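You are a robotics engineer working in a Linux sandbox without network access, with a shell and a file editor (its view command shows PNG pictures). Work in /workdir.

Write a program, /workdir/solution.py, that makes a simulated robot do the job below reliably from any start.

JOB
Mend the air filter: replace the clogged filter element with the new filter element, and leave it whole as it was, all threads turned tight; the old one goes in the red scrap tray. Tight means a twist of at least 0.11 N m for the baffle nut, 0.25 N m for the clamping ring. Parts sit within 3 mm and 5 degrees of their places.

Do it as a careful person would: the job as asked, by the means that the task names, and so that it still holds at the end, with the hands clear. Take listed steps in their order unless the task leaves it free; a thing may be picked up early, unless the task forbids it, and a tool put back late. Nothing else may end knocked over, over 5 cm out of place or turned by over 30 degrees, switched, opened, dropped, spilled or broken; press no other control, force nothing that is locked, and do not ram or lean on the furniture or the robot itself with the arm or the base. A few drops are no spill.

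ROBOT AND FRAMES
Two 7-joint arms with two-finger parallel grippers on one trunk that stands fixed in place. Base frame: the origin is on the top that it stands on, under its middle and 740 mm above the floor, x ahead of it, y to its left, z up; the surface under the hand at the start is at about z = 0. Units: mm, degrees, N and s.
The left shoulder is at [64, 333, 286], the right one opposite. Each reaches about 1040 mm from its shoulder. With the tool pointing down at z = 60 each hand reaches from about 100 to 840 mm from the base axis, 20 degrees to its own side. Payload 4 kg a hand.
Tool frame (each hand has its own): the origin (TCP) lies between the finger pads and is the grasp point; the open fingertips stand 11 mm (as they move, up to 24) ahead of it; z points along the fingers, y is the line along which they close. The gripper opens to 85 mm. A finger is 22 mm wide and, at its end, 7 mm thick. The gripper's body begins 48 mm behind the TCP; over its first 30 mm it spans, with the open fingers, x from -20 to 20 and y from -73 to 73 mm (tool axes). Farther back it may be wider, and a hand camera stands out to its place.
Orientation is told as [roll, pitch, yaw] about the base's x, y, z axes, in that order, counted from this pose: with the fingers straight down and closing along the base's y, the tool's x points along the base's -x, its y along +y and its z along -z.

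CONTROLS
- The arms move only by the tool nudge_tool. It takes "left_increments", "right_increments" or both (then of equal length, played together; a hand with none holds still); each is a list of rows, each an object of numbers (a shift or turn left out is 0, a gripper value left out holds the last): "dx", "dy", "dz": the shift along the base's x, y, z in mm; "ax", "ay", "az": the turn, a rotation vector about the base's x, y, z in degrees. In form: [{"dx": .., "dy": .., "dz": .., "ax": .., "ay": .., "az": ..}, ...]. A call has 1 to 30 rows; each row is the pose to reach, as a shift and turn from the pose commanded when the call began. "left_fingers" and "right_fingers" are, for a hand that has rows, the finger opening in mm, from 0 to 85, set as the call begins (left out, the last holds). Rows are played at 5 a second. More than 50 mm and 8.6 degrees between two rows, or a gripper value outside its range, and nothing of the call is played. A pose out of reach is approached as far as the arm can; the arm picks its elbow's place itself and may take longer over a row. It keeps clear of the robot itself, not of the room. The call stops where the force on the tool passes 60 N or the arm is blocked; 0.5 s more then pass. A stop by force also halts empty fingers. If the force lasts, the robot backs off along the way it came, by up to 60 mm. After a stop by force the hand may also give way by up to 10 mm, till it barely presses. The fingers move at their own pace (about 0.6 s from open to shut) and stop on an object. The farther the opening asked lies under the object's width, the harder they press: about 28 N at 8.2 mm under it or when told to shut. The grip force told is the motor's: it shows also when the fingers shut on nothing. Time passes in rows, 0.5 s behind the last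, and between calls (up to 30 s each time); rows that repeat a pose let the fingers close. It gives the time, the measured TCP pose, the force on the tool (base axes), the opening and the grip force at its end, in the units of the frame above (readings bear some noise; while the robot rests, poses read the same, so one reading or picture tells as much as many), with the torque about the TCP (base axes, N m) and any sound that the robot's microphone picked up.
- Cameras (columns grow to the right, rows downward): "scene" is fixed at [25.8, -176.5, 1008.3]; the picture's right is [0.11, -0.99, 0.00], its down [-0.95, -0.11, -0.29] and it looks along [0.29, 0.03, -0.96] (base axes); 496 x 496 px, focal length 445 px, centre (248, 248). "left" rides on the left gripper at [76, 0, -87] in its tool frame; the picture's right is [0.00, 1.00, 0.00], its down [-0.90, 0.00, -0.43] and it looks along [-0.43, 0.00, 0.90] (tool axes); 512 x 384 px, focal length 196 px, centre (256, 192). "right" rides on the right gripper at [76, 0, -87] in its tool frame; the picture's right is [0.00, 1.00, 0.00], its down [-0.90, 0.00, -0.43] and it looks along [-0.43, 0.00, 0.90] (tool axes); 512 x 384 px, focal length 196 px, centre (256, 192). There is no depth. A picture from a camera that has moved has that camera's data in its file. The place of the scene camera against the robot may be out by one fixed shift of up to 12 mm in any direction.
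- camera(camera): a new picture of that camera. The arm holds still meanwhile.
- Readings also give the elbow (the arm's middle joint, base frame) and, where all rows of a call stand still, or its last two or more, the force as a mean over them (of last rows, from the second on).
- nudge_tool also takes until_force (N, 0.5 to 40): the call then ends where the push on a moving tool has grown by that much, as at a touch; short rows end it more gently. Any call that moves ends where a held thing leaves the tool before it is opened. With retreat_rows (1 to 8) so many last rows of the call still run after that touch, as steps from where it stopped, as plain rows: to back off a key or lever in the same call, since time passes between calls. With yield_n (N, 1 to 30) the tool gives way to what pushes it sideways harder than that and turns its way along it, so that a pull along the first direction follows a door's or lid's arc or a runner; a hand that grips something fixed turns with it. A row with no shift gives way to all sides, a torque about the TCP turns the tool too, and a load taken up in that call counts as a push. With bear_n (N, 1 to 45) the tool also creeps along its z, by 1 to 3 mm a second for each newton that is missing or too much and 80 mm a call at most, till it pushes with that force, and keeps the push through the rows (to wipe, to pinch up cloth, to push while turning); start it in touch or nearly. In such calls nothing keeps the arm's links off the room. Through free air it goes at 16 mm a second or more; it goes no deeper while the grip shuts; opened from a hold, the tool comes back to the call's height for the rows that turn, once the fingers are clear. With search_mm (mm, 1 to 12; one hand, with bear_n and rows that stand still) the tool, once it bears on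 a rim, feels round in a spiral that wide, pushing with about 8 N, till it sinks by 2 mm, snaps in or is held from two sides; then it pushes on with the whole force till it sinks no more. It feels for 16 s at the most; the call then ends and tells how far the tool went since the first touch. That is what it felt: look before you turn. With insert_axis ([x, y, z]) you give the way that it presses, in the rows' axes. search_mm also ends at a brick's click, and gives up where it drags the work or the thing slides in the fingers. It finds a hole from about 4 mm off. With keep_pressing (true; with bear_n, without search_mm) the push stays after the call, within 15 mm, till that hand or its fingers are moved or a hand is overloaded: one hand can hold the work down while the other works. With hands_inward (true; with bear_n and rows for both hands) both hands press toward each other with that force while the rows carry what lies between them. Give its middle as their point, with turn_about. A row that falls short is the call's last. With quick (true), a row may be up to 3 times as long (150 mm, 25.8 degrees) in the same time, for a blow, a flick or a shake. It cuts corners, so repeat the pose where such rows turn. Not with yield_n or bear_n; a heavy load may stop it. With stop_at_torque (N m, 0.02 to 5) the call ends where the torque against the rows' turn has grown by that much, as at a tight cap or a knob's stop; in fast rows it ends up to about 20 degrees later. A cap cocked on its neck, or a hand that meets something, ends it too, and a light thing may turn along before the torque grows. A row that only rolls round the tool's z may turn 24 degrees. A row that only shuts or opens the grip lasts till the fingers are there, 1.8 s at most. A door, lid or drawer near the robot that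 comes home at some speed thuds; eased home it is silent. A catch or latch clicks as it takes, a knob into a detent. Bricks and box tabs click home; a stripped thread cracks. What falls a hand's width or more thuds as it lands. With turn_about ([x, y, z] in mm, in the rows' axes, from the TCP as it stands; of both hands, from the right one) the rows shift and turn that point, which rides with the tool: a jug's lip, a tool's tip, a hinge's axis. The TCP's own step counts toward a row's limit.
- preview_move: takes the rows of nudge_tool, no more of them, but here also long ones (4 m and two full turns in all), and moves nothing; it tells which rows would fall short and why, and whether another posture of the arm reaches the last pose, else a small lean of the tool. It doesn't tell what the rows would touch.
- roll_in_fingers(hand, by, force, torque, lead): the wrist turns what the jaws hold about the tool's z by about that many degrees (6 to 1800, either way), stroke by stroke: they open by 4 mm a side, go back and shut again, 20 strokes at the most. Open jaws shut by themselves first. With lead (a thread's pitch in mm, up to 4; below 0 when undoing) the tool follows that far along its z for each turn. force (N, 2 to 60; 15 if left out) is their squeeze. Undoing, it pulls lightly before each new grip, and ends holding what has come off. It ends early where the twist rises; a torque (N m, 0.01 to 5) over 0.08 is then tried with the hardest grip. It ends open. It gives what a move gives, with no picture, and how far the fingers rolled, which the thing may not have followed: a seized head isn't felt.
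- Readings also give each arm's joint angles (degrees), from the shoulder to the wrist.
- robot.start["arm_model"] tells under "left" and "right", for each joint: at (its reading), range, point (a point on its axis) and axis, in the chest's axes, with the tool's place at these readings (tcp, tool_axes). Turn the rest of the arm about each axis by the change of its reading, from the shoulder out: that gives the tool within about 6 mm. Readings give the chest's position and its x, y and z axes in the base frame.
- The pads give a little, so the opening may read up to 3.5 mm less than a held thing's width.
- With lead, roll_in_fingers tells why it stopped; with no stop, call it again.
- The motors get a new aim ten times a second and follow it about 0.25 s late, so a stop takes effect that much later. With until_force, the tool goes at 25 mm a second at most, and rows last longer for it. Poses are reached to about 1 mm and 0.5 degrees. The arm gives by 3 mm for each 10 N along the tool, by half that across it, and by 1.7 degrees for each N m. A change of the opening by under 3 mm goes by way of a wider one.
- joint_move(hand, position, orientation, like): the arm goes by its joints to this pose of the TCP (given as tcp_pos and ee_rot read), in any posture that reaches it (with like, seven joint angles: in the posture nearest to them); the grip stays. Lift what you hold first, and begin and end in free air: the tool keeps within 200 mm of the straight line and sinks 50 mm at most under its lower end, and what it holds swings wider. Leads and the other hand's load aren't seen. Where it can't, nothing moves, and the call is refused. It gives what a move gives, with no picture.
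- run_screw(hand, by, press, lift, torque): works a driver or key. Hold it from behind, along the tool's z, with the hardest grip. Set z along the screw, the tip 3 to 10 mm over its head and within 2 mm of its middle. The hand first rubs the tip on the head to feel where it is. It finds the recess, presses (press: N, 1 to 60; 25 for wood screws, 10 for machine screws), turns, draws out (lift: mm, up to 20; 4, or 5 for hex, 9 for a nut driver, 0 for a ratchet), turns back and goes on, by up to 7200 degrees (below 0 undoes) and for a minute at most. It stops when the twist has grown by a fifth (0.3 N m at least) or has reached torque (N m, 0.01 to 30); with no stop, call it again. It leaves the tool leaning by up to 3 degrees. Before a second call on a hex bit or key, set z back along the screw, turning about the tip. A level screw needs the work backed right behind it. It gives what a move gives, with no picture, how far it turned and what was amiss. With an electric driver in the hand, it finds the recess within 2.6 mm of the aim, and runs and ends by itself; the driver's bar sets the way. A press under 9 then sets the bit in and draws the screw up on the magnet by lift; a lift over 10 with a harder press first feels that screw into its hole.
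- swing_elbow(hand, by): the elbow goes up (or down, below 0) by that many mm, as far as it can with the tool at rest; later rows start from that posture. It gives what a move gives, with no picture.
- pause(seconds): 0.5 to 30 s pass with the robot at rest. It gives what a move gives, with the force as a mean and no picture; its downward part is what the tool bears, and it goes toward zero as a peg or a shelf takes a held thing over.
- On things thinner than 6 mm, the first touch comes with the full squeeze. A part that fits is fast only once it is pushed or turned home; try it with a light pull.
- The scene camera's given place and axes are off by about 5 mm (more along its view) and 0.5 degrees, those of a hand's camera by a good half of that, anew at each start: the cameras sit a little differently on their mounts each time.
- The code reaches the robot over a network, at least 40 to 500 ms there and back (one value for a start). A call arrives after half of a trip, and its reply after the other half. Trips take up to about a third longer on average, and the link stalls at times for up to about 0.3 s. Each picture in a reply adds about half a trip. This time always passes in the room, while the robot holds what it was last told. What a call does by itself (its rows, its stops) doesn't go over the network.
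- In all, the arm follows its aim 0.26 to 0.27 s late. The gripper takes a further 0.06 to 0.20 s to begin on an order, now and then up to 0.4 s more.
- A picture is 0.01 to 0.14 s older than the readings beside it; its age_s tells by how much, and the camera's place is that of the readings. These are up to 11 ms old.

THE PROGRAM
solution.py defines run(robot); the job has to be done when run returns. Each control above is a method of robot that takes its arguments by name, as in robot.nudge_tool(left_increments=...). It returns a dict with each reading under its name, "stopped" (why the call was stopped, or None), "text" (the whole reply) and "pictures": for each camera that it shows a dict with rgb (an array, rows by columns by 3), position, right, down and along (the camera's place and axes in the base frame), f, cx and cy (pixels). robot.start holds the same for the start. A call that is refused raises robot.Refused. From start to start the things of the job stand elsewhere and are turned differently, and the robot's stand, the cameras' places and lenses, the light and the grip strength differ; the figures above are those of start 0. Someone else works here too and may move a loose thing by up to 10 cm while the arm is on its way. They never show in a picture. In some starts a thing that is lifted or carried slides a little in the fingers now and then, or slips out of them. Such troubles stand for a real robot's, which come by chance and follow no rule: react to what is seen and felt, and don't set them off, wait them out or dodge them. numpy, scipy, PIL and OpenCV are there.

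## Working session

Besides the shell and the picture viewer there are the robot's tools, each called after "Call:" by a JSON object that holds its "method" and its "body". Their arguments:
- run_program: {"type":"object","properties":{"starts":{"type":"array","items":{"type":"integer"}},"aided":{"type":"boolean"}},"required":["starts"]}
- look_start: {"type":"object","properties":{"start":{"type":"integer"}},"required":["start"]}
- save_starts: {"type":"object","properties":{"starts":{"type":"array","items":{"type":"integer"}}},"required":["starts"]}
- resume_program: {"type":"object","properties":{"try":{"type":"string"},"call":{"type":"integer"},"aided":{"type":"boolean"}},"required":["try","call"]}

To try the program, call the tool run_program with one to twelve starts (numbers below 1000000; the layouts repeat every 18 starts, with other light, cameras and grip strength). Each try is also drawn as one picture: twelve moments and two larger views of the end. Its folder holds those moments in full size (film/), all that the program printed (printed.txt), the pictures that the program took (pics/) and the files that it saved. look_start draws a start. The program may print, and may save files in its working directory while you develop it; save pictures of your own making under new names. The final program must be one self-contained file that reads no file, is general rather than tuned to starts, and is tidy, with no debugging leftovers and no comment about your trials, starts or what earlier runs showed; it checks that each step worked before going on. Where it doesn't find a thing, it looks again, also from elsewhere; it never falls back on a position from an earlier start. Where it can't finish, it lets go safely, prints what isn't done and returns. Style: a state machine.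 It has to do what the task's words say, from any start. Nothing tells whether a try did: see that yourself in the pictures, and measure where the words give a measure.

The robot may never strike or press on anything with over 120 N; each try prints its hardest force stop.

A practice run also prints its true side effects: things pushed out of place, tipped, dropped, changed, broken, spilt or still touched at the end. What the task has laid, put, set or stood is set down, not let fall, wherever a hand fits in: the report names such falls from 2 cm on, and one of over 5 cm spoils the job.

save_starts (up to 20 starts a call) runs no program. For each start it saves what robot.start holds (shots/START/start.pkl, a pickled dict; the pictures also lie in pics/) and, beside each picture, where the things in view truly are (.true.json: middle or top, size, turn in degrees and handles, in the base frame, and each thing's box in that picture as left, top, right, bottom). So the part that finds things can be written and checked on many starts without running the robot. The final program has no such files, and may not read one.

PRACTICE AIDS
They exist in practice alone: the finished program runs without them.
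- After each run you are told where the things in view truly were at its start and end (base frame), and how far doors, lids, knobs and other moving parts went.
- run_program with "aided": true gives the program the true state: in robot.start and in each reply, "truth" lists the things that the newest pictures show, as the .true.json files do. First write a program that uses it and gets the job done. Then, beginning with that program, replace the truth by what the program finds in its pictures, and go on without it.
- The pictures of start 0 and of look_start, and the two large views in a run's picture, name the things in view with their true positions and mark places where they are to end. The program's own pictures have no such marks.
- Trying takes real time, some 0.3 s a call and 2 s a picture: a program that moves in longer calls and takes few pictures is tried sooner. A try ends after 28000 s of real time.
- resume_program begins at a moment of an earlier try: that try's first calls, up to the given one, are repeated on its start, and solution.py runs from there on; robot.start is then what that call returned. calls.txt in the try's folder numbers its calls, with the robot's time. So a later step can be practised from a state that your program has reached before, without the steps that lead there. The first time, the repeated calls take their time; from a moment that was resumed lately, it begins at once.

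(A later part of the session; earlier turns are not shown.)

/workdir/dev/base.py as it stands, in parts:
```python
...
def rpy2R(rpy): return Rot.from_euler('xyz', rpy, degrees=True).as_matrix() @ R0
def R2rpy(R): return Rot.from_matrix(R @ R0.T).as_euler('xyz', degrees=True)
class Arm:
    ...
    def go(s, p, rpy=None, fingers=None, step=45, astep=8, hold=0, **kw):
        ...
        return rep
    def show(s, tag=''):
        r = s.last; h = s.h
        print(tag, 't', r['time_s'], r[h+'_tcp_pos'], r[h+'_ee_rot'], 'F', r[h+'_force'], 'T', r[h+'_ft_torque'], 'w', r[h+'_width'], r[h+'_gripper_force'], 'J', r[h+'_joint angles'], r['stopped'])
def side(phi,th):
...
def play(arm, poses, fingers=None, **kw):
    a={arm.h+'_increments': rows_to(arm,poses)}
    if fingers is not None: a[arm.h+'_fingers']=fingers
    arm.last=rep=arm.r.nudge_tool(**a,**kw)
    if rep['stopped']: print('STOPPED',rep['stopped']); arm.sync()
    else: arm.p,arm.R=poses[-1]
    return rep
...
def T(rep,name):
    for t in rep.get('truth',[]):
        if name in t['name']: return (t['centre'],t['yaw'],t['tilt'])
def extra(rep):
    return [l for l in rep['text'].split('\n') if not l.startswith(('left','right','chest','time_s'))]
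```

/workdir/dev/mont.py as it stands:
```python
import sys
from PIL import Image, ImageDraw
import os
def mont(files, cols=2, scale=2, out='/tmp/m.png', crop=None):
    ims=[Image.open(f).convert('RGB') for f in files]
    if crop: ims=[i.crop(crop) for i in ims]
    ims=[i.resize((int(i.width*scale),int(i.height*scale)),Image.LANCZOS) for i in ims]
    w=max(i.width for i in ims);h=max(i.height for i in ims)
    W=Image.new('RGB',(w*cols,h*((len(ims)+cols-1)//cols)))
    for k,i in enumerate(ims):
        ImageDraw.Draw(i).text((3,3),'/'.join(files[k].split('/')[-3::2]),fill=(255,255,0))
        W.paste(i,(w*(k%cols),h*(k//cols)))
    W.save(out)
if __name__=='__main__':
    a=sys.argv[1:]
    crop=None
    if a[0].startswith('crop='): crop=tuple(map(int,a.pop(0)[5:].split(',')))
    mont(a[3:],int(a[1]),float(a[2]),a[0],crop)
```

Call:
{"method": "resume_program", "body": {"try": "004_start0", "call": 118, "aided": true}}

```text
start 0: the program ran to its end; ended at 287 s after 37 calls; force stops 0; side effects: none; picture: runs/005_start0/film.png
truly, at the start (base frame, mm): new filter element middle [288.0, -291.0, 16.0], turned 36.0 degrees; filter bowl middle [200.0, -250.0, 111.0], turned -90.0 degrees; bowl guard middle [200.0, -250.0, 97.0], turned -90.0 degrees; baffle nut middle [200.0, -250.0, 106.0], turned -90.0 degrees; clamping ring middle [200.0, -250.0, 68.0], turned -90.0 degrees; red scrap tray top [260.0, -385.0, 4.0], turned -90.0 degrees; scrap tray middle [260.0, -385.0, 13.0], turned -90.0 degrees; leaflet middle [509.0, -246.0, 133.0], turned -93.0 degrees
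truly, at the end (base frame, mm): new filter element middle [288.0, -291.0, 16.0], turned 36.0 degrees; filter bowl middle [111.0, -160.0, 51.0], turned -92.0 degrees; bowl guard middle [110.0, -159.0, 37.0], turned -91.0 degrees; baffle nut middle [200.0, -250.0, 106.0], turned -90.0 degrees; clamping ring middle [111.0, -160.0, 10.0], turned -63.0 degrees; clogged filter element middle [200.0, -250.0, 80.0], turned -90.0 degrees; red scrap tray top [260.0, -385.0, 4.0], turned -90.0 degrees; scrap tray middle [260.0, -385.0, 13.0], turned -90.0 degrees; blue tube plug middle [189.0, -53.0, 7.0], turned -90.0 degrees; black tube plug middle [241.0, -44.0, 7.0], turned -90.0 degrees; black tube plug middle [137.0, -41.0, 7.0], turned -90.0 degrees; blue tube plug middle [85.0, -51.0, 7.0], turned -90.0 degrees; leaflet middle [509.0, -246.0, 133.0], turned -93.0 degrees
00.0, -250.0, 74.0], -63.0, 0), ([199.0, -250.0, 103.0], -91.0, 0), ([200.0, -250.0, 117.0], -92.0, 0)] []
158 t 266.8 [200.8, -250.8, 158.4] [-0.2, -0.1, 90.0] F [0.5, 0.3, -1.4] T [-0.03, -0.03, 0.0] w 39.8 27.8 J [76.3, 46.1, -0.1, 64.3, 0.3, 69.7, 13.5] None
       [([201.0, -251.0, 81.0], -63.0, 0), ([200.0, -250.0, 110.0], -91.0, 0), ([201.0, -251.0, 124.0], -92.0, 0)] []
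170 t 268.7 [200.5, -250.6, 169.5] [-0.2, -0.1, 90.0] F [0.1, 0.1, -0.2] T [0.0, -0.03, -0.01] w 39.8 28.1 J [76.9, 45.4, 1.2, 63.5, -0.7, 71.1, 14.1] None
       [([201.0, -250.0, 92.0], -63.0, 0), ([200.0, -250.0, 121.0], -91.0, 0), ([201.0, -250.0, 135.0], -92.0, 0)] []
up t 270.3 [201.4, -249.5, 215.6] [-0.2, -0.1, 90.0] F [-0.6, -0.3, 0.0] T [0.0, -0.02, 0.01] w 39.8 27.5 J [76.7, 43.5, 0.9, 58.6, -0.5, 78.0, 14.1] None
       [([202.0, -249.0, 138.0], -63.0, 0), ([201.0, -249.0, 167.0], -91.0, 0), ([201.0, -249.0, 181.0], -92.0, 0)] []
over t 274.3 [110.3, -158.8, 95.6] [-0.2, -0.1, 90.0] F [-0.6, 0.0, -0.7] T [-0.01, 0.02, 0.01] w 39.8 27.2 J [84.4, 38.1, 0.5, 94.3, -0.2, 47.7, 6.1] None
       [([110.0, -159.0, 19.0], -63.0, 0), ([110.0, -158.0, 47.0], -91.0, 0), ([110.0, -159.0, 61.0], -92.0, 0)] []
STOPPED stopped in row 7 (left hand): the force on the tool changed by as much as was asked; the commanded pose now lies on the row's line, as far along as the tool got
touch t 276.4 [110.3, -159.6, 85.7] [-0.1, -0.1, 90.0] F [-0.6, -0.2, -0.1] T [-0.03, 0.0, 0.0] w 39.8 28.1 J [84.3, 39.1, 0.4, 94.6, -0.2, 46.4, 6.1] stopped in row 7 (left hand): the force on the tool changed by as much as was asked; the commanded pose now lies on the row's line, as far along as the tool got
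       [([111.0, -160.0, 10.0], -63.0, 0), ([110.0, -159.0, 37.0], -91.0, 0), ([111.0, -160.0, 51.0], -92.0, 0)] ["stopped in row 7 (left hand): the force on the tool changed by as much as was asked; the commanded pose now lies on the row's line, as far along as the tool got"]
open t 278.5 [110.3, -159.7, 85.7] [-0.1, -0.1, 90.0] F [0.7, 0.6, -0.4] T [-0.01, -0.01, 0.04] w 59.9 0.1 J [84.3, 39.1, 0.4, 94.6, -0.2, 46.4, 6.1] None
       [([111.0, -160.0, 10.0], -63.0, 0), ([110.0, -159.0, 37.0], -91.0, 0), ([111.0, -160.0, 51.0], -92.0, 0)] []
up t 280.0 [108.3, -160.5, 180.7] [-0.1, 0.0, 90.0] F [-0.6, 0.1, 0.0] T [0.01, -0.01, -0.03] w 59.9 0.1 J [84.1, 31.4, -0.3, 88.0, 0.4, 60.6, 5.4] None
       [([111.0, -160.0, 10.0], -63.0, 0), ([110.0, -159.0, 37.0], -91.0, 0), ([111.0, -160.0, 51.0], -92.0, 0)] []
```

```bash
cd /workdir; R=runs/005_start0; sed 's/J \[.*//' $R/printed.txt | head -26| cut -c1-200;  ls $R/pics/*.png; python3 dev/mont.py crop=130,20,390,320 /tmp/m.png 4 1.8 $(ls $R/pics/*left.png | tail -9 | grep -v 000_)
```

```text
82 t 238.7 [198.8, -245.0, 81.1] [-0.1, 62.3, 104.9] F [0.2, 0.1, 0.4] T [0.01, -0.02, -0.02] w 58.8 22.7 
       [([200.0, -250.0, 77.0], -66.0, 0), ([200.0, -250.0, 97.0], -90.0, 0), ([200.0, -250.0, 111.0], -90.0, 0)] []
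86 t 240.1 [198.5, -244.9, 85.3] [-0.1, 62.3, 104.9] F [0.0, 0.0, -0.6] T [-0.02, 0.01, 0.0] w 58.8 21.8 
       [([200.0, -249.0, 82.0], -66.0, 0), ([200.0, -250.0, 97.0], -90.0, 0), ([200.0, -250.0, 111.0], -90.0, 0)] []
90 t 241.6 [198.5, -244.9, 89.0] [-0.1, 62.3, 104.9] F [0.4, -0.2, 0.0] T [0.01, -0.01, -0.03] w 58.8 22.8 
       [([200.0, -249.0, 85.0], -66.0, 0), ([200.0, -250.0, 97.0], -90.0, 0), ([200.0, -250.0, 111.0], -90.0, 0)] []
78 t 243.6 [199.0, -246.1, 77.1] [-0.2, 62.6, 104.9] F [-0.2, -4.1, -1.7] T [-0.23, -0.1, 0.01] w 58.3 27.6 
       [([200.0, -250.0, 74.0], -63.0, 0), ([200.0, -249.0, 97.0], -90.0, 0), ([201.0, -250.0, 111.0], -92.0, 0)] []
open t 245.4 [198.7, -244.5, 77.2] [-0.3, 62.1, 104.7] F [0.2, 0.0, -0.3] T [0.0, 0.0, 0.02] w 80.6 0.1 
       [([200.0, -250.0, 74.0], -63.0, 0), ([200.0, -249.0, 97.0], -90.0, 0), ([201.0, -250.0, 111.0], -92.0, 0)] []
jm t 256.4 [199.7, -250.0, 239.9] [-0.2, -0.1, 90.0] F [-0.4, 1.8, -0.3] T [-0.05, 0.0, 0.0] w 85.6 0.0 
       [([200.0, -250.0, 74.0], -63.0, 0), ([200.0, -249.0, 97.0], -90.0, 0), ([201.0, -250.0, 111.0], -92.0, 0)] []
down t 258.9 [199.0, -249.4, 143.4] [-0.1, -0.2, 90.0] F [-0.3, 0.5, -0.8] T [0.01, -0.02, -0.02] w 60.3 0.1 
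       [([200.0, -250.0, 74.0], -63.0, 0), ([200.0, -249.0, 97.0], -90.0, 0), ([201.0, -250.0, 111.0], -92.0, 0)] []
grip t 261.1 [199.4, -250.1, 145.5] [-0.1, 0.0, 90.0] F [0.6, -0.4, 2.5] T [-0.01, 0.0, 0.02] w 39.8 28.1 
       [([200.0, -250.0, 74.0], -63.0, 0), ([199.0, -250.0, 97.0], -91.0, 0), ([199.0, -250.0, 111.0], -92.0, 0)] []
145 t 262.6 [199.4, -250.1, 145.5] [-0.1, -0.1, 90.0] F [-0.2, -0.5, -0.5] T [-0.04, 0.05, 0.01] w 39.8 27.7 
       [([200.0, -250.0, 74.0], -63.0, 0), ([199.0, -250.0, 97.0], -91.0, 0), ([199.0, -250.0, 111.0], -92.0, 0)] []
148 t 263.9 [199.4, -250.3, 147.3] [-0.2, -0.1, 90.0] F [1.6, 0.0, 0.5] T [0.03, -0.01, 0.01] w 39.8 27.8 
       [([200.0, -250.0, 74.0], -63.0, 0), ([199.0, -250.0, 99.0], -91.0, 0), ([199.0, -250.0, 113.0], -92.0, 0)] []
152 t 265.3 [199.3, -249.8, 151.5] [-0.1, -0.1, 90.0] F [-0.2, 0.4, -1.3] T [0.03, 0.0, 0.02] w 39.8 27.8 
       [([200.0, -250.0, 74.0], -63.0, 0), ([199.0, -250.0, 103.0], -91.0, 0), ([200.0, -250.0, 117.0], -92.0, 0)] []
158 t 266.8 [200.8, -250.8, 158.4] [-0.2, -0.1, 90.0] F [0.5, 0.3, -1.4] T [-0.03, -0.03, 0.0] w 39.8 27.8 
       [([201.0, -251.0, 81.0], -63.0, 0), ([200.0, -250.0, 110.0], -91.0, 0), ([201.0, -251.0, 124.0], -92.0, 0)] []
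170 t 268.7 [200.5, -250.6, 169.5] [-0.2, -0.1, 90.0] F [0.1, 0.1, -0.2] T [0.0, -0.03, -0.01] w 39.8 28.1 
       [([201.0, -250.0, 92.0], -63.0, 0), ([200.0, -250.0, 121.0], -91.0, 0), ([201.0, -250.0, 135.0], -92.0, 0)] []
runs/005_start0/pics/158_left.png
runs/005_start0/pics/163_left.png
runs/005_start0/pics/166_left.png
runs/005_start0/pics/173_left.png
runs/005_start0/pics/174_right.png
runs/005_start0/pics/177_left.png
runs/005_start0/pics/182_left.png
runs/005_start0/pics/184_left.png
runs/005_start0/pics/186_left.png
runs/005_start0/pics/188_left.png
```

View /tmp/m.png

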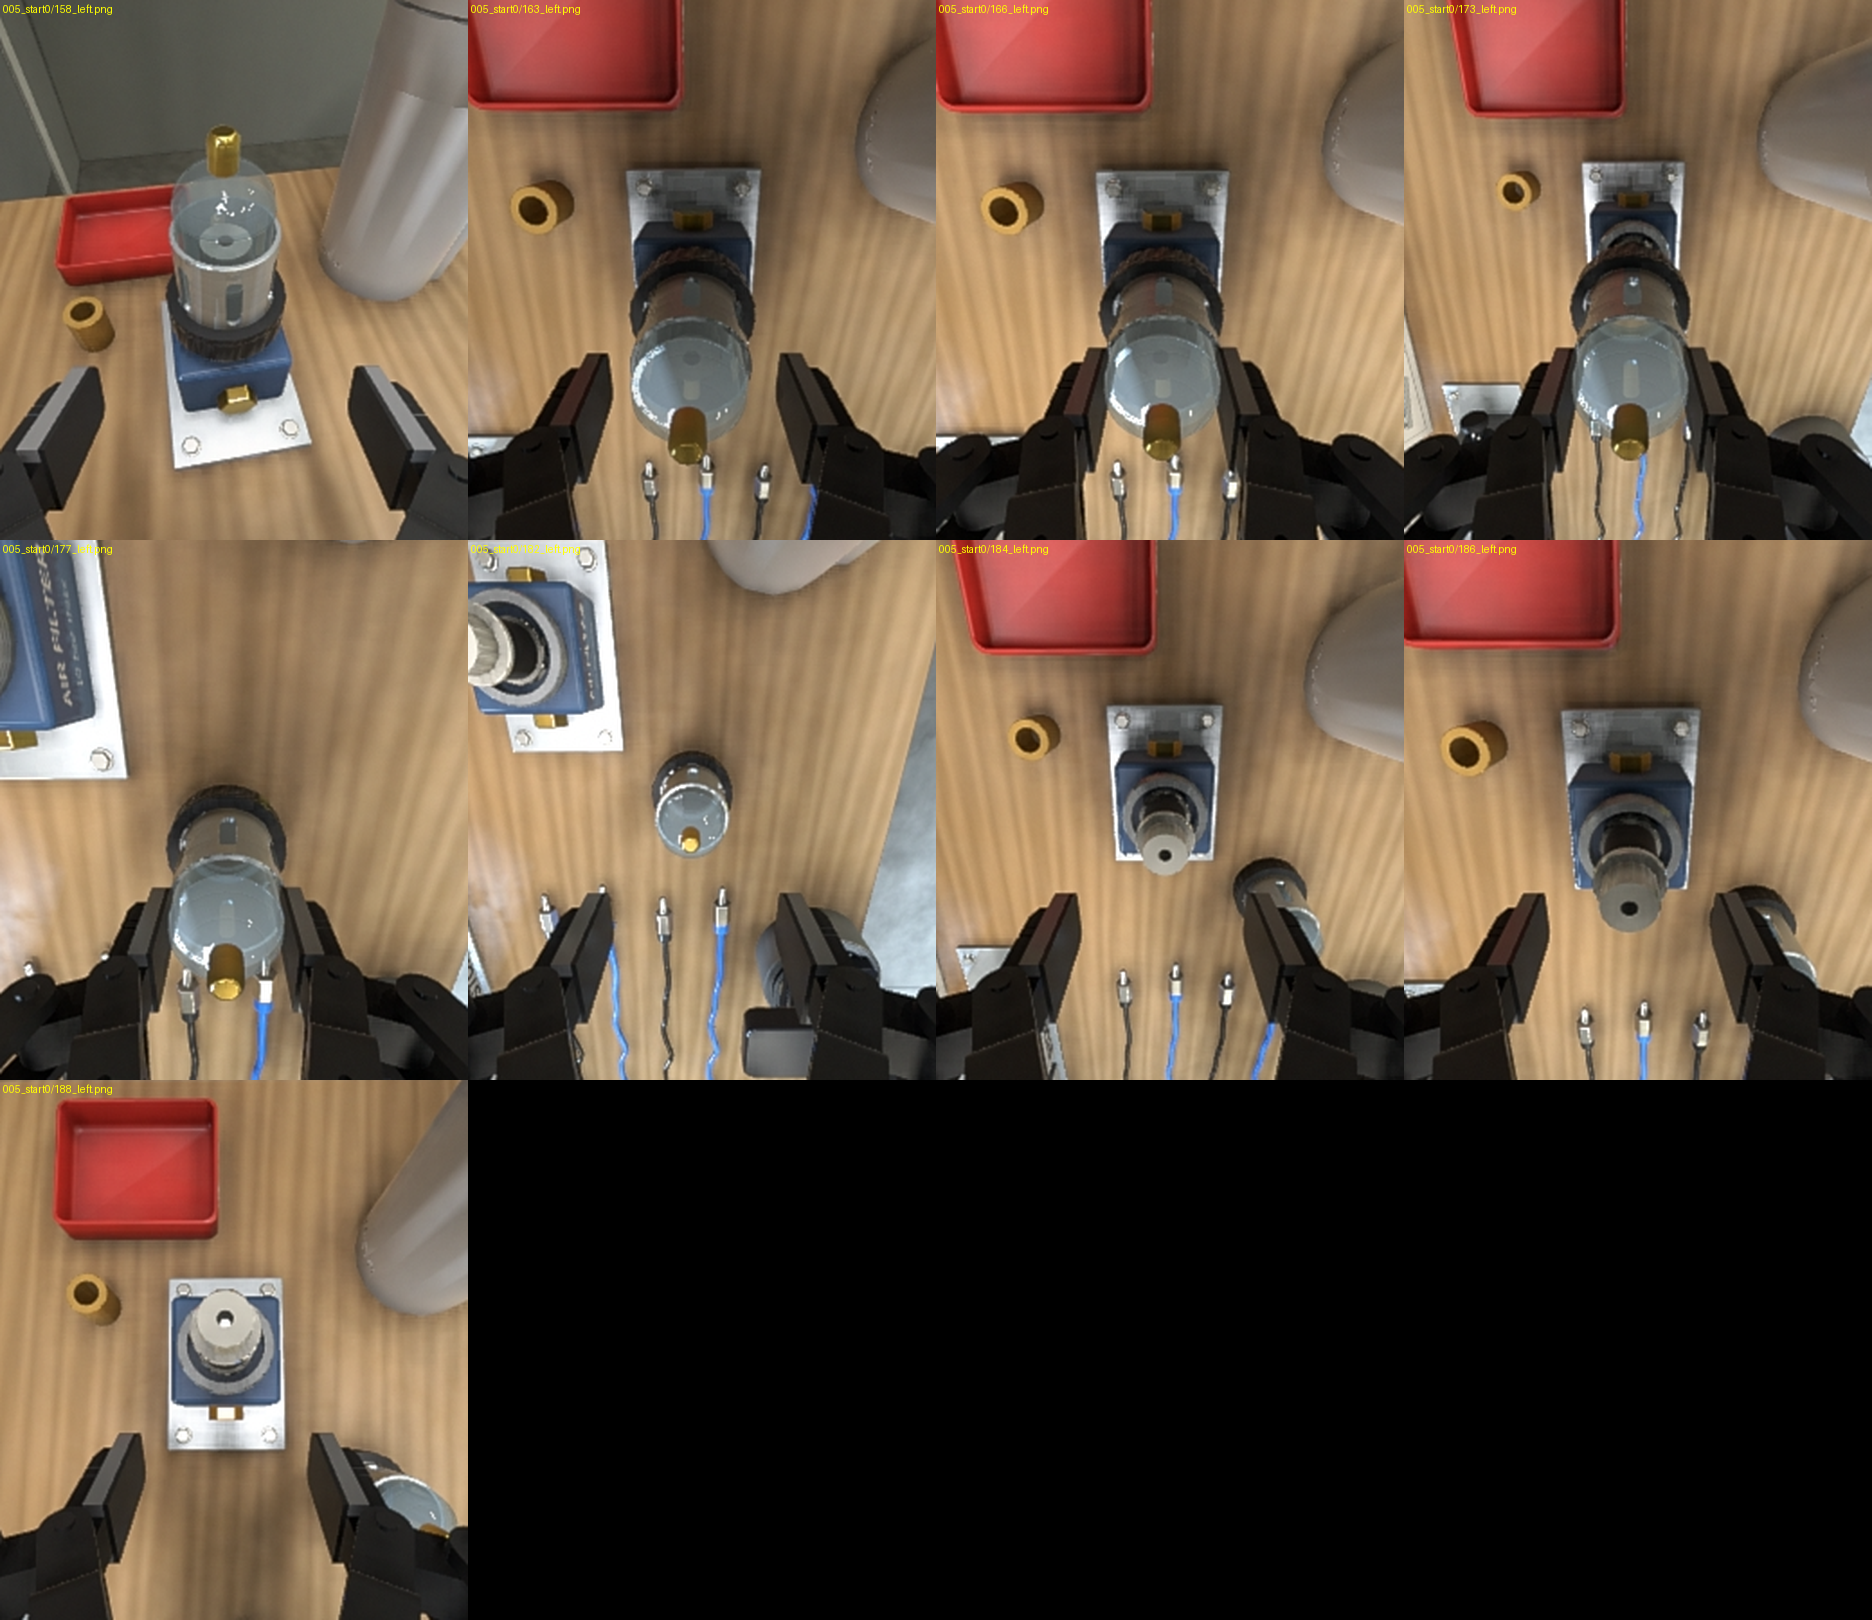

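```bash
cd /workdir; tail -2 runs/005_start0/calls.txt; sed -i "s/'J', r\[h+'_joint angles'\], r\['stopped'\])/'J', r[h+'_joint angles'] if J else '')/; s/def show(s, tag='')/def show(s, tag='', J=False)/; s/print('STOPPED', *rep\['stopped'\])/print('STOPPED',rep['stopped'][:90])/" dev/base.py; cat > dev/e5.py <<'EOF'
def run(robot):
    L = Arm(robot, 'left')
    c = np.array([200,-250,0.])
    def st(tag,J=False): L.show(tag,J); print('      ',[T(L.last,n) for n in ('nut','clogged','new')],[e[:200] for e in extra(L.last) if 'stopped in' not in e])
    def Y(y): return rpy2R([0,0,y])
    L.go(c+Z*135,[0,0,120],fingers=40); robot.camera(camera='left')
    L.go(c+Z*126,step=3,until_force=5); st('down',True)
    z=126
    for k in range(8):
        L.go(L.p, fingers=10, hold=3); st('grip')
        if k==0:
            for y in (123,126,130,135,140): play(L,[(c+Z*z,Y(y))]*3); st(y)
            z+=0.5
            play(L,[(c+Z*z,Y(y)) for y in np.linspace(140,260,9)[1:]]+[(c+Z*z,Y(260))]*2)
        else:
            z+=0.5
            play(L,[(c+Z*z,Y(y)) for y in np.linspace(120,260,10)[1:]]+[(c+Z*z,Y(260))]*2)
        st(f'stroke{k}',k==0)
        r=play(L,[(c+Z*(z+3),Y(260))]*4); print('    pull',r['left_force'],r['left_tcp_pos'],T(r,'nut'))
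        if r['left_force'][2]>-2.5: break
        play(L,[(c+Z*z,Y(260))]*2)
        L.go(L.p, fingers=36, hold=1)
        play(L,[(c+Z*z,Y(y)) for y in np.linspace(260,120,8)[1:]])
    robot.camera(camera='left')
    L.go(c+Z*(z+8),step=2,hold=2); st('lift')
    L.go(c+Z*(z+25),step=5,hold=2); st('lift');robot.camera(camera='left');robot.camera(camera='right')
    L.go([215,-140,150],[0,0,180]); robot.camera(camera='left')
    L.go([215,-140,38],step=20); st('over')
    L.go([215,-140,20],step=2,until_force=3); st('touch');robot.camera(camera='left')
    L.go(L.p, fingers=40, hold=3); 
    L.go([215,-140,70]);robot.camera(camera='left')
    L.go([215,-140,150]);L.go(c+Z*140);robot.camera(camera='left')
    L.go(c+Z*150+[0,50,0],[0,30,90]); robot.camera(camera='left')
    L.go(c+Z*140,[0,0,180])
EOF
cat dev/base.py dev/e5.py > solution.py
```

```text
154 284.9 s camera
155 286.7 s nudge_tool
```

Call:
{"method": "resume_program", "body": {"try": "005_start0", "call": 155, "aided": true}}

```text
start 0: the program ran to its end; ended at 408 s after 75 calls; force stops 0; side effects: none; picture: runs/006_start0/film.png
truly, at the start (base frame, mm): new filter element middle [288.0, -291.0, 16.0], turned 36.0 degrees; filter bowl middle [200.0, -250.0, 111.0], turned -90.0 degrees; bowl guard middle [200.0, -250.0, 97.0], turned -90.0 degrees; baffle nut middle [200.0, -250.0, 106.0], turned -90.0 degrees; clamping ring middle [200.0, -250.0, 68.0], turned -90.0 degrees; red scrap tray top [260.0, -385.0, 4.0], turned -90.0 degrees; scrap tray middle [260.0, -385.0, 13.0], turned -90.0 degrees; leaflet middle [509.0, -246.0, 133.0], turned -93.0 degrees
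truly, at the end (base frame, mm): new filter element middle [288.0, -291.0, 16.0], turned 36.0 degrees; filter bowl middle [110.0, -160.0, 51.0], turned -92.0 degrees; bowl guard middle [110.0, -159.0, 37.0], turned -91.0 degrees; baffle nut middle [200.0, -250.0, 109.0], turned -53.0 degrees; clamping ring middle [110.0, -160.0, 10.0], turned -63.0 degrees; clogged filter element middle [200.0, -250.0, 80.0], turned -90.0 degrees; red scrap tray top [260.0, -385.0, 4.0], turned -90.0 degrees; scrap tray middle [260.0, -385.0, 13.0], turned -90.0 degrees; blue tube plug middle [189.0, -53.0, 7.0], turned -90.0 degrees; black tube plug middle [241.0, -44.0, 7.0], turned -90.0 degrees; black tube plug middle [137.0, -41.0, 7.0], turned -90.0 degrees; blue tube plug middle [85.0, -51.0, 7.0], turned -90.0 degrees; leaflet middle [509.0, -246.0, 133.0], turned -93.0 degrees
[([200.0, -250.0, 108.0], -112.0, 0), ([200.0, -250.0, 80.0], -90.0, 0), ([288.0, -291.0, 16.0], 36.0, 0)] []
stroke5 t 355.2 [200.0, -249.9, 129.8] [0.1, -0.1, -99.9] F [0.4, 2.4, -0.3] T [0.1, 0.02, 0.0] w 23.1 28.1 J 
       [([200.0, -250.0, 108.0], 29.0, 0), ([200.0, -250.0, 80.0], -90.0, 0), ([288.0, -291.0, 16.0], 36.0, 0)] []
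    pull [0.8, -0.1, -7.2] [200.0, -249.9, 129.9] ([200.0, -250.0, 108.0], 29.0, 0)
grip t 363.2 [200.0, -249.9, 129.4] [0.2, -0.1, 119.9] F [1.0, 1.2, 0.6] T [-0.01, -0.05, 0.02] w 22.9 27.7 J 
       [([200.0, -250.0, 108.0], 29.0, 0), ([200.0, -250.0, 80.0], -90.0, 0), ([288.0, -291.0, 16.0], 36.0, 0)] []
stroke6 t 366.0 [199.9, -250.2, 129.9] [0.1, 0.0, -99.6] F [4.5, 0.1, -0.3] T [0.01, -0.06, -0.01] w 22.9 27.8 J 
       [([200.0, -250.0, 109.0], 169.0, 0), ([200.0, -250.0, 80.0], -90.0, 0), ([288.0, -291.0, 16.0], 36.0, 0)] []
    pull [2.7, -2.3, -3.7] [199.9, -250.1, 129.9] ([200.0, -250.0, 109.0], 169.0, 0)
grip t 375.1 [200.1, -249.7, 130.4] [0.1, 0.1, 119.9] F [1.9, 1.5, 0.0] T [0.04, -0.04, 0.04] w 22.4 27.5 J 
       [([200.0, -250.0, 109.0], 169.0, 0), ([200.0, -250.0, 80.0], -90.0, 0), ([288.0, -291.0, 16.0], 36.0, 0)] []
stroke7 t 378.0 [200.1, -250.2, 130.8] [0.2, 0.0, -99.7] F [1.2, 2.8, 0.8] T [0.03, -0.02, 0.03] w 22.4 27.9 J 
       [([200.0, -250.0, 109.0], -52.0, 0), ([200.0, -250.0, 80.0], -90.0, 0), ([288.0, -291.0, 16.0], 36.0, 0)] []
    pull [0.8, -1.0, -4.7] [199.8, -250.4, 131.0] ([200.0, -250.0, 109.0], -53.0, 0)
lift t 386.2 [198.8, -250.1, 138.2] [0.3, 0.0, 119.8] F [-0.5, -0.2, -0.1] T [0.01, 0.03, -0.01] w 36.4 0.1 J 
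       [([200.0, -250.0, 109.0], -53.0, 0), ([200.0, -250.0, 80.0], -90.0, 0), ([288.0, -291.0, 16.0], 36.0, 0)] []
lift t 388.1 [199.3, -250.0, 154.7] [0.3, -0.1, 119.8] F [-0.8, -1.0, -0.3] T [-0.02, 0.03, 0.01] w 36.4 0.0 J 
       [([200.0, -250.0, 109.0], -53.0, 0), ([200.0, -250.0, 80.0], -90.0, 0), ([288.0, -291.0, 16.0], 36.0, 0)] []
over t 392.9 [214.6, -139.9, 38.4] [0.1, 0.2, 179.8] F [-0.2, 0.0, -0.2] T [0.02, 0.01, 0.01] w 36.4 0.0 J 
       [([200.0, -250.0, 109.0], -53.0, 0), ([200.0, -250.0, 80.0], -90.0, 0), ([288.0, -291.0, 16.0], 36.0, 0)] []
STOPPED stopped in row 9 (left hand): the force on the tool changed by as much as was asked; the c
touch t 395.5 [214.2, -140.1, 22.9] [0.1, 0.2, 179.7] F [0.1, 0.9, 1.5] T [-0.01, 0.01, 0.0] w 36.4 0.7 J 
       [([200.0, -250.0, 109.0], -53.0, 0), ([200.0, -250.0, 80.0], -90.0, 0), ([288.0, -291.0, 16.0], 36.0, 0)] []
```

```bash
cd /workdir; R=runs/006_start0; head -20 $R/printed.txt | sed 's/, (\[200.0, -250.0, 80.*//' | cut -c1-170; grep -n "37[5-9]\.\|38[0-6]\." $R/calls.txt
sed -i "s/    L.go(c+Z\*135,\[0,0,120\],fingers=40); robot.camera(camera='left')//; s/    L.go(c+Z\*126,step=3,until_force=5); st('down',True)/    L.go(c+Z*129,step=3)/; s/z=126/z=129/; s/range(8)/range(1,16)/; s/z+=0.5/z+=0.39/; s/>-2.5/>-2/;s/('nut','clogged','new')/('nut',)/" dev/e5.py; cat dev/base.py dev/e5.py > solution.py
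```

```text
down t 289.5 [198.9, -249.7, 126.1] [0.1, 0.0, 119.9] F [0.5, -0.5, -0.6] T [0.01, 0.0, -0.05] w 40.1 0.0 J [81.0, 47.7, 9.5, 67.7, -7.9, 65.2, -11.1]
       [([200.0, -250.0, 106.0], -90.0, 0)
grip t 291.4 [199.9, -249.5, 126.5] [0.1, 0.1, 119.9] F [1.5, 1.1, 1.1] T [0.02, 0.01, 0.02] w 22.7 27.4 J 
       [([200.0, -250.0, 106.0], -90.0, 0)
123 t 292.6 [199.8, -249.5, 126.5] [0.1, 0.1, 122.9] F [3.4, 0.0, -0.7] T [-0.03, 0.03, -0.08] w 22.7 28.0 J 
       [([200.0, -250.0, 106.0], -87.0, 0)
126 t 293.9 [199.8, -249.5, 126.5] [0.1, 0.1, 126.1] F [2.3, 1.4, -0.1] T [0.01, 0.01, 0.0] w 22.7 27.8 J 
       [([200.0, -250.0, 106.0], -84.0, 0)
130 t 295.2 [199.8, -249.6, 126.5] [0.2, 0.1, 129.8] F [1.9, 3.7, 0.1] T [-0.03, 0.05, 0.01] w 22.7 27.9 J 
       [([200.0, -250.0, 106.0], -80.0, 0)
135 t 296.4 [199.8, -249.6, 126.5] [0.2, -0.1, 135.1] F [0.8, 2.7, 0.6] T [-0.01, 0.06, 0.01] w 22.7 27.7 J 
       [([200.0, -250.0, 106.0], -75.0, 0)
140 t 297.8 [199.7, -249.7, 126.5] [-0.1, 0.1, 140.0] F [3.0, 3.0, 0.7] T [-0.03, 0.07, 0.01] w 22.7 27.9 J 
       [([200.0, -250.0, 106.0], -70.0, 0)
stroke0 t 300.7 [199.8, -250.6, 126.9] [0.1, -0.1, -99.8] F [3.4, -0.3, 0.1] T [-0.03, 0.04, 0.0] w 22.7 27.8 J [99.5, 55.1, 51.9, 68.5, -42.0, 74.8, -130.4]
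       [([200.0, -250.0, 106.0], 50.0, 0)
    pull [2.0, -2.2, -5.1] [199.8, -250.6, 126.9] ([200.0, -250.0, 106.0], 50.0, 0)
grip t 308.7 [199.8, -249.9, 127.3] [-0.2, 0.2, 119.8] F [2.2, 2.2, 0.4] T [0.0, -0.04, -0.02] w 22.6 27.5 J 
       [([200.0, -250.0, 106.0], 49.0, 0)
stroke1 t 311.6 [199.9, -250.3, 127.7] [0.1, 0.2, -99.8] F [4.1, 2.2, 0.4] T [0.16, 0.03, -0.02] w 22.6 28.0 J 
206:206 375.1 s nudge_tool
207:207 378.0 s nudge_tool
208:208 379.5 s nudge_tool
209:209 380.6 s nudge_tool
210:210 381.8 s nudge_tool
211:211 384.1 s nudge_tool
212:212 384.3 s camera
213:213 386.2 s nudge_tool
```

Call:
{"method": "resume_program", "body": {"try": "006_start0", "call": 211, "aided": true}}

```text
start 0: the program ran to its end; ended at 501 s after 65 calls; force stops 0; side effects: none; picture: runs/007_start0/film.png
truly, at the start (base frame, mm): new filter element middle [288.0, -291.0, 16.0], turned 36.0 degrees; filter bowl middle [200.0, -250.0, 111.0], turned -90.0 degrees; bowl guard middle [200.0, -250.0, 97.0], turned -90.0 degrees; baffle nut middle [200.0, -250.0, 106.0], turned -90.0 degrees; clamping ring middle [200.0, -250.0, 68.0], turned -90.0 degrees; red scrap tray top [260.0, -385.0, 4.0], turned -90.0 degrees; scrap tray middle [260.0, -385.0, 13.0], turned -90.0 degrees; leaflet middle [509.0, -246.0, 133.0], turned -93.0 degrees
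truly, at the end (base frame, mm): new filter element middle [288.0, -291.0, 16.0], turned 36.0 degrees; filter bowl middle [110.0, -160.0, 51.0], turned -92.0 degrees; bowl guard middle [110.0, -159.0, 37.0], turned -91.0 degrees; baffle nut middle [213.0, -141.0, 10.0], turned -91.0 degrees; clamping ring middle [110.0, -160.0, 10.0], turned -63.0 degrees; clogged filter element middle [200.0, -250.0, 80.0], turned -90.0 degrees; red scrap tray top [260.0, -385.0, 4.0], turned -90.0 degrees; scrap tray middle [260.0, -385.0, 13.0], turned -90.0 degrees; blue tube plug middle [189.0, -53.0, 7.0], turned -90.0 degrees; black tube plug middle [241.0, -44.0, 7.0], turned -90.0 degrees; blue tube plug middle [85.0, -51.0, 7.0], turned -90.0 degrees; leaflet middle [509.0, -246.0, 133.0], turned -93.0 degrees
[0.01, -0.03, -0.04] w 22.7 27.4 J 
       [([200.0, -250.0, 111.0], 149.0, 0)] []
    pull [1.8, 2.1, -4.3] [200.1, -249.3, 131.5] ([200.0, -250.0, 111.0], 149.0, 0)
grip t 436.9 [200.0, -249.9, 132.1] [0.1, 0.0, 120.2] F [0.1, 1.1, -0.1] T [-0.01, -0.02, 0.0] w 22.9 28.2 J 
       [([200.0, -250.0, 111.0], 149.0, 0)] []
stroke5 t 439.9 [200.0, -249.8, 132.6] [-0.2, 0.0, -99.7] F [0.8, 0.5, 0.8] T [-0.02, -0.04, 0.02] w 22.9 27.9 J 
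       [([200.0, -250.0, 111.0], -71.0, 0)] []
    pull [0.4, 2.5, -2.9] [200.0, -249.9, 132.6] ([200.0, -250.0, 111.0], -71.0, 0)
grip t 448.5 [200.5, -250.7, 132.1] [0.0, 0.0, 120.5] F [2.9, 1.1, -0.1] T [0.01, 0.0, 0.01] w 22.5 28.7 J 
       [([200.0, -250.0, 111.0], -72.0, 0)] []
stroke6 t 451.4 [200.2, -249.1, 132.4] [-0.2, 0.1, -99.4] F [2.9, 3.2, -0.5] T [0.1, -0.03, -0.02] w 22.5 27.3 J 
       [([200.0, -250.0, 111.0], 67.0, 0)] []
    pull [2.7, 2.8, -3.7] [200.2, -249.2, 132.4] ([200.0, -250.0, 111.0], 67.0, 0)
grip t 461.7 [200.1, -250.1, 132.6] [0.0, 0.1, 120.3] F [-0.6, 0.7, 0.1] T [-0.07, 0.06, 0.0] w 22.8 27.7 J 
       [([200.0, -250.0, 111.0], 68.0, 0)] []
stroke7 t 464.6 [200.1, -249.6, 133.1] [-0.3, 0.1, -99.4] F [1.7, 2.9, -0.5] T [0.04, 0.02, 0.0] w 22.8 28.4 J 
       [([200.0, -250.0, 112.0], -151.0, 0)] []
    pull [2.9, 1.3, -3.5] [200.1, -249.7, 133.1] ([200.0, -250.0, 112.0], -151.0, 0)
grip t 472.9 [200.4, -250.6, 132.6] [-0.3, 0.2, 120.3] F [-0.7, -1.2, -0.6] T [-0.03, 0.03, -0.03] w 22.6 28.1 J 
       [([200.0, -250.0, 112.0], -151.0, 0)] []
stroke8 t 475.8 [200.1, -249.8, 133.6] [-0.1, 0.4, -99.0] F [-0.4, 4.0, 0.2] T [0.06, -0.04, -0.02] w 22.6 28.2 J 
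       [([200.0, -250.0, 113.0], -10.0, 1)] []
    pull [1.6, 3.0, -0.3] [199.7, -250.0, 135.1] ([200.0, -251.0, 114.0], -10.0, 1)
lift t 479.1 [200.3, -250.6, 141.7] [-0.1, 0.2, -99.5] F [-0.4, 0.1, 0.4] T [-0.01, 0.04, 0.01] w 22.6 27.7 J 
       [([200.0, -251.0, 121.0], -11.0, 0)] []
lift t 480.9 [200.8, -249.7, 159.5] [-0.1, 0.2, -99.5] F [-0.2, -0.6, -0.8] T [0.0, 0.02, 0.0] w 22.6 27.8 J 
       [([201.0, -251.0, 139.0], -11.0, 0)] []
over t 486.3 [214.7, -139.8, 38.6] [0.0, 0.0, -179.8] F [0.3, 0.2, 0.4] T [0.01, -0.02, 0.01] w 22.6 27.9 J 
       [([214.0, -140.0, 18.0], -91.0, 0)] []
STOPPED stopped in row 6 (left hand): the force on the tool changed by as much as was asked; the c
touch t 488.2 [214.8, -140.8, 30.9] [0.0, 0.0, -179.7] F [0.0, -0.4, 0.5] T [0.0, 0.04, -0.01] w 22.6 27.8 J 
       [([214.0, -141.0, 10.0], -91.0, 0)] []
```

```bash
cd /workdir; R=runs/007_start0; tail -3 $R/calls.txt; python3 dev/mont.py crop=130,20,390,320 /tmp/m.png 4 1.6 $(ls $R/pics/*left.png | tail -7)
```

```text
274 497.2 s nudge_tool
275 497.4 s camera
276 500.5 s nudge_tool
```

View /tmp/m.png

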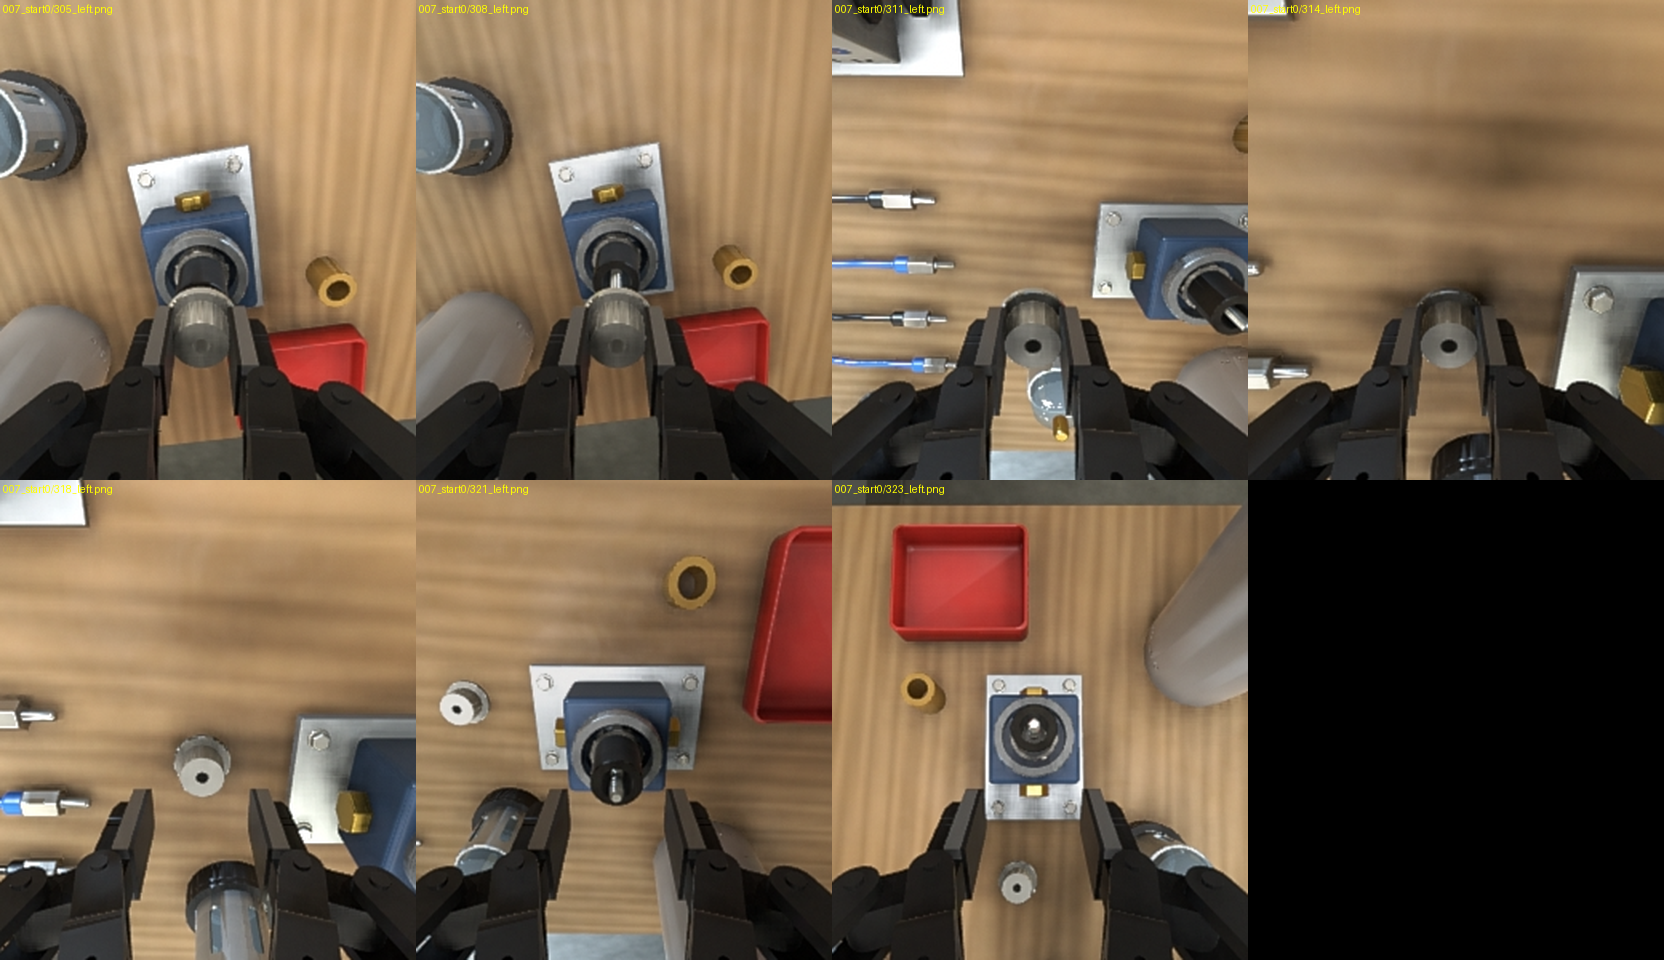

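```bash
cd /workdir; cat > dev/e6.py <<'EOF'
def run(robot):
    L = Arm(robot, 'left')
    c = np.array([200,-250,0.])
    def st(tag,*n): L.show(tag); print('      ',[T(L.last,k) for k in n],[e[:200] for e in extra(L.last) if 'stopped in' not in e])
    def Y(y): return rpy2R([0,0,y])
    L.go(c+Z*101,step=10,fingers=42,hold=1); robot.camera(camera='left')
    L.go(L.p, fingers=15, hold=3); st('grip','clogged')
    L.go(c+Z*106,step=2,hold=2); st('lift','clogged')
    L.go(c+Z*165,step=15); robot.camera(camera='left')
    L.go(c+Z*165+[0,50,0],[0,25,90]); robot.camera(camera='left'); L.go(c+Z*165,[0,0,180])
    L.go([260,-385,140]); L.go([260,-385,50],step=25); robot.camera(camera='left')
    L.go([260,-385,30],step=2,until_force=3); st('touch','clogged')
    L.go(L.p, fingers=40, hold=2); L.go([260,-385,110]); robot.camera(camera='left')
    L.go([288,-291,90]); robot.camera(camera='left')
    L.go([288,-291,37],step=15,hold=1); L.go(L.p, fingers=15, hold=3); st('grip','new')
    L.go([288,-291,160]); robot.camera(camera='left'); L.go(c+Z*160,hold=2); robot.camera(camera='left'); st('over','new')
    L.go(c+Z*115,step=5,until_force=3); st('down','new')
    L.go(c+Z*92,step=2,until_force=4); st('down','new')
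    L.go(L.p, fingers=40, hold=2); L.go(c+Z*150); robot.camera(camera='left');st('placed','new')
    n=np.array([213.5,-141,0]); L.go(n+Z*150); L.go(n+Z*60);L.go(n+Z*31,step=10,hold=1); L.go(L.p, fingers=10, hold=3); st('grip','nut')
    L.go(n+Z*155); L.go(c+Z*155,[0,0,260],hold=2); robot.camera(camera='left'); st('over','nut')
    L.go(c+Z*144,step=5,hold=2)
    L.go(c+Z*125,step=1.5,until_force=4); st('touch','nut')
    z=L.last['left_tcp_pos'][2]-1
    for k in range(18):
        z-=0.39
        r=play(L,[(c+Z*z,Y(y)) for y in np.linspace(260,120,15)[1:]]+[(c+Z*z,Y(120))]*2,stop_at_torque=0.08); st(f'stroke{k}','nut')
        if r['stopped'] and k>3: break
        L.go(L.p, fingers=36, hold=1)
        play(L,[(c+Z*z,Y(y)) for y in np.linspace(R2rpy(L.R)[2]%360,260,8)[1:]])
        L.go(L.p, fingers=10, hold=2)
EOF
cat dev/base.py dev/e6.py > solution.py
```

```text
(no output)
```

Call:
{"method": "resume_program", "body": {"try": "007_start0", "call": 276, "aided": true}}

```text
start 0: the program ran to its end; ended at 714 s after 99 calls; force stops 0; side effects: filter baffle is still touched; picture: runs/008_start0/film.png
truly, at the start (base frame, mm): new filter element middle [288.0, -291.0, 16.0], turned 36.0 degrees; filter bowl middle [200.0, -250.0, 111.0], turned -90.0 degrees; bowl guard middle [200.0, -250.0, 97.0], turned -90.0 degrees; baffle nut middle [200.0, -250.0, 106.0], turned -90.0 degrees; clamping ring middle [200.0, -250.0, 68.0], turned -90.0 degrees; red scrap tray top [260.0, -385.0, 4.0], turned -90.0 degrees; scrap tray middle [260.0, -385.0, 13.0], turned -90.0 degrees; leaflet middle [509.0, -246.0, 133.0], turned -93.0 degrees
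truly, at the end (base frame, mm): new filter element middle [291.0, -286.0, 16.0], turned 54.0 degrees; filter bowl middle [110.0, -160.0, 51.0], turned -92.0 degrees; bowl guard middle [110.0, -159.0, 37.0], turned -91.0 degrees; baffle nut middle [200.0, -250.0, 106.0], turned 0.0 degrees; clamping ring middle [110.0, -160.0, 10.0], turned -63.0 degrees; clogged filter element middle [251.0, -361.0, 20.0], turned -91.0 degrees; red scrap tray top [259.0, -384.0, 4.0], turned -90.0 degrees; scrap tray middle [259.0, -384.0, 13.0], turned -90.0 degrees; blue tube plug middle [189.0, -53.0, 7.0], turned -90.0 degrees; black tube plug middle [241.0, -44.0, 7.0], turned -90.0 degrees; black tube plug middle [137.0, -41.0, 7.0], turned -90.0 degrees; blue tube plug middle [85.0, -51.0, 7.0], turned -90.0 degrees; leaflet middle [509.0, -246.0, 133.0], turned -93.0 degrees
576.7 [200.2, -250.0, 131.8] [0.3, -0.1, 120.0] F [-0.9, 0.2, 0.2] T [0.0, 0.04, 0.0] w 22.4 27.9 J 
       [([200.0, -250.0, 111.0], 70.0, 0)] []
stroke2 t 586.6 [200.0, -250.0, 131.9] [0.1, 0.0, 119.7] F [1.9, 1.1, 2.5] T [-0.01, 0.04, 0.03] w 22.5 27.5 J 
       [([200.0, -250.0, 111.0], -72.0, 0)] []
stroke3 t 596.5 [200.3, -250.2, 131.3] [0.3, -0.2, 119.9] F [0.1, -0.2, 0.6] T [-0.02, 0.02, -0.02] w 22.8 27.8 J 
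       [([200.0, -250.0, 110.0], 148.0, 0)] []
stroke4 t 606.4 [200.5, -251.1, 129.6] [0.1, 0.0, 119.8] F [2.4, -1.5, -0.3] T [-0.01, -0.04, 0.01] w 22.5 27.7 J 
       [([200.0, -250.0, 110.0], 9.0, 0)] []
stroke5 t 617.0 [199.9, -249.9, 129.8] [0.2, -0.3, 120.0] F [0.8, -0.5, -2.5] T [0.02, 0.04, 0.03] w 22.3 27.9 J 
       [([200.0, -250.0, 110.0], -132.0, 0)] []
stroke6 t 627.6 [200.1, -250.1, 129.6] [0.2, -0.1, 120.2] F [3.2, -0.2, -0.7] T [0.0, 0.02, -0.01] w 22.8 27.2 J 
       [([200.0, -250.0, 109.0], 88.0, 0)] []
stroke7 t 637.3 [200.0, -249.9, 129.1] [0.2, 0.2, 119.6] F [0.4, -2.5, -0.7] T [-0.02, -0.04, 0.02] w 22.6 27.5 J 
       [([200.0, -250.0, 109.0], -52.0, 0)] []
stroke8 t 647.0 [200.0, -249.9, 128.7] [0.1, 0.1, 119.7] F [0.6, -3.1, 0.7] T [-0.07, 0.02, 0.01] w 22.2 27.3 J 
       [([200.0, -250.0, 109.0], 167.0, 0)] []
stroke9 t 656.8 [200.3, -250.3, 129.2] [0.0, 0.2, 119.7] F [1.5, -3.3, 0.7] T [0.02, -0.1, -0.01] w 22.7 27.8 J 
       [([200.0, -250.0, 108.0], 26.0, 0)] []
stroke10 t 666.9 [200.4, -250.2, 127.9] [0.1, 0.1, 119.6] F [1.9, -2.6, -0.7] T [-0.04, 0.03, -0.02] w 22.9 27.5 J 
       [([200.0, -250.0, 108.0], -114.0, 0)] []
stroke11 t 676.5 [200.1, -250.5, 127.7] [0.0, 0.0, 119.6] F [3.1, -2.3, -0.2] T [-0.1, 0.0, 0.01] w 22.4 27.4 J 
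       [([200.0, -250.0, 107.0], 105.0, 0)] []
stroke12 t 686.1 [200.2, -250.3, 128.0] [0.0, 0.2, 120.0] F [1.7, -2.7, 0.9] T [-0.01, -0.07, 0.01] w 22.9 27.5 J 
       [([200.0, -250.0, 107.0], -35.0, 0)] []
stroke13 t 696.1 [199.9, -249.8, 126.8] [0.2, 0.1, 120.2] F [0.4, 0.5, -0.3] T [0.01, 0.01, 0.01] w 22.9 28.1 J 
       [([200.0, -250.0, 107.0], -174.0, 0)] []
stroke14 t 705.9 [199.9, -249.6, 126.7] [0.1, -0.2, 119.9] F [-1.0, 0.2, -0.3] T [0.0, 0.01, -0.05] w 21.7 28.0 J 
       [([200.0, -250.0, 106.0], 45.0, 0)] []
STOPPED stopped in row 6 (left hand): the torque grew by the amount asked; the commanded pose is n
stroke15 t 713.6 [200.0, -250.1, 126.4] [-0.1, -0.3, -145.1] F [1.1, -0.7, -1.0] T [0.0, 0.04, -0.08] w 22.6 27.9 J 
       [([200.0, -250.0, 106.0], 0.0, 0)] []
```

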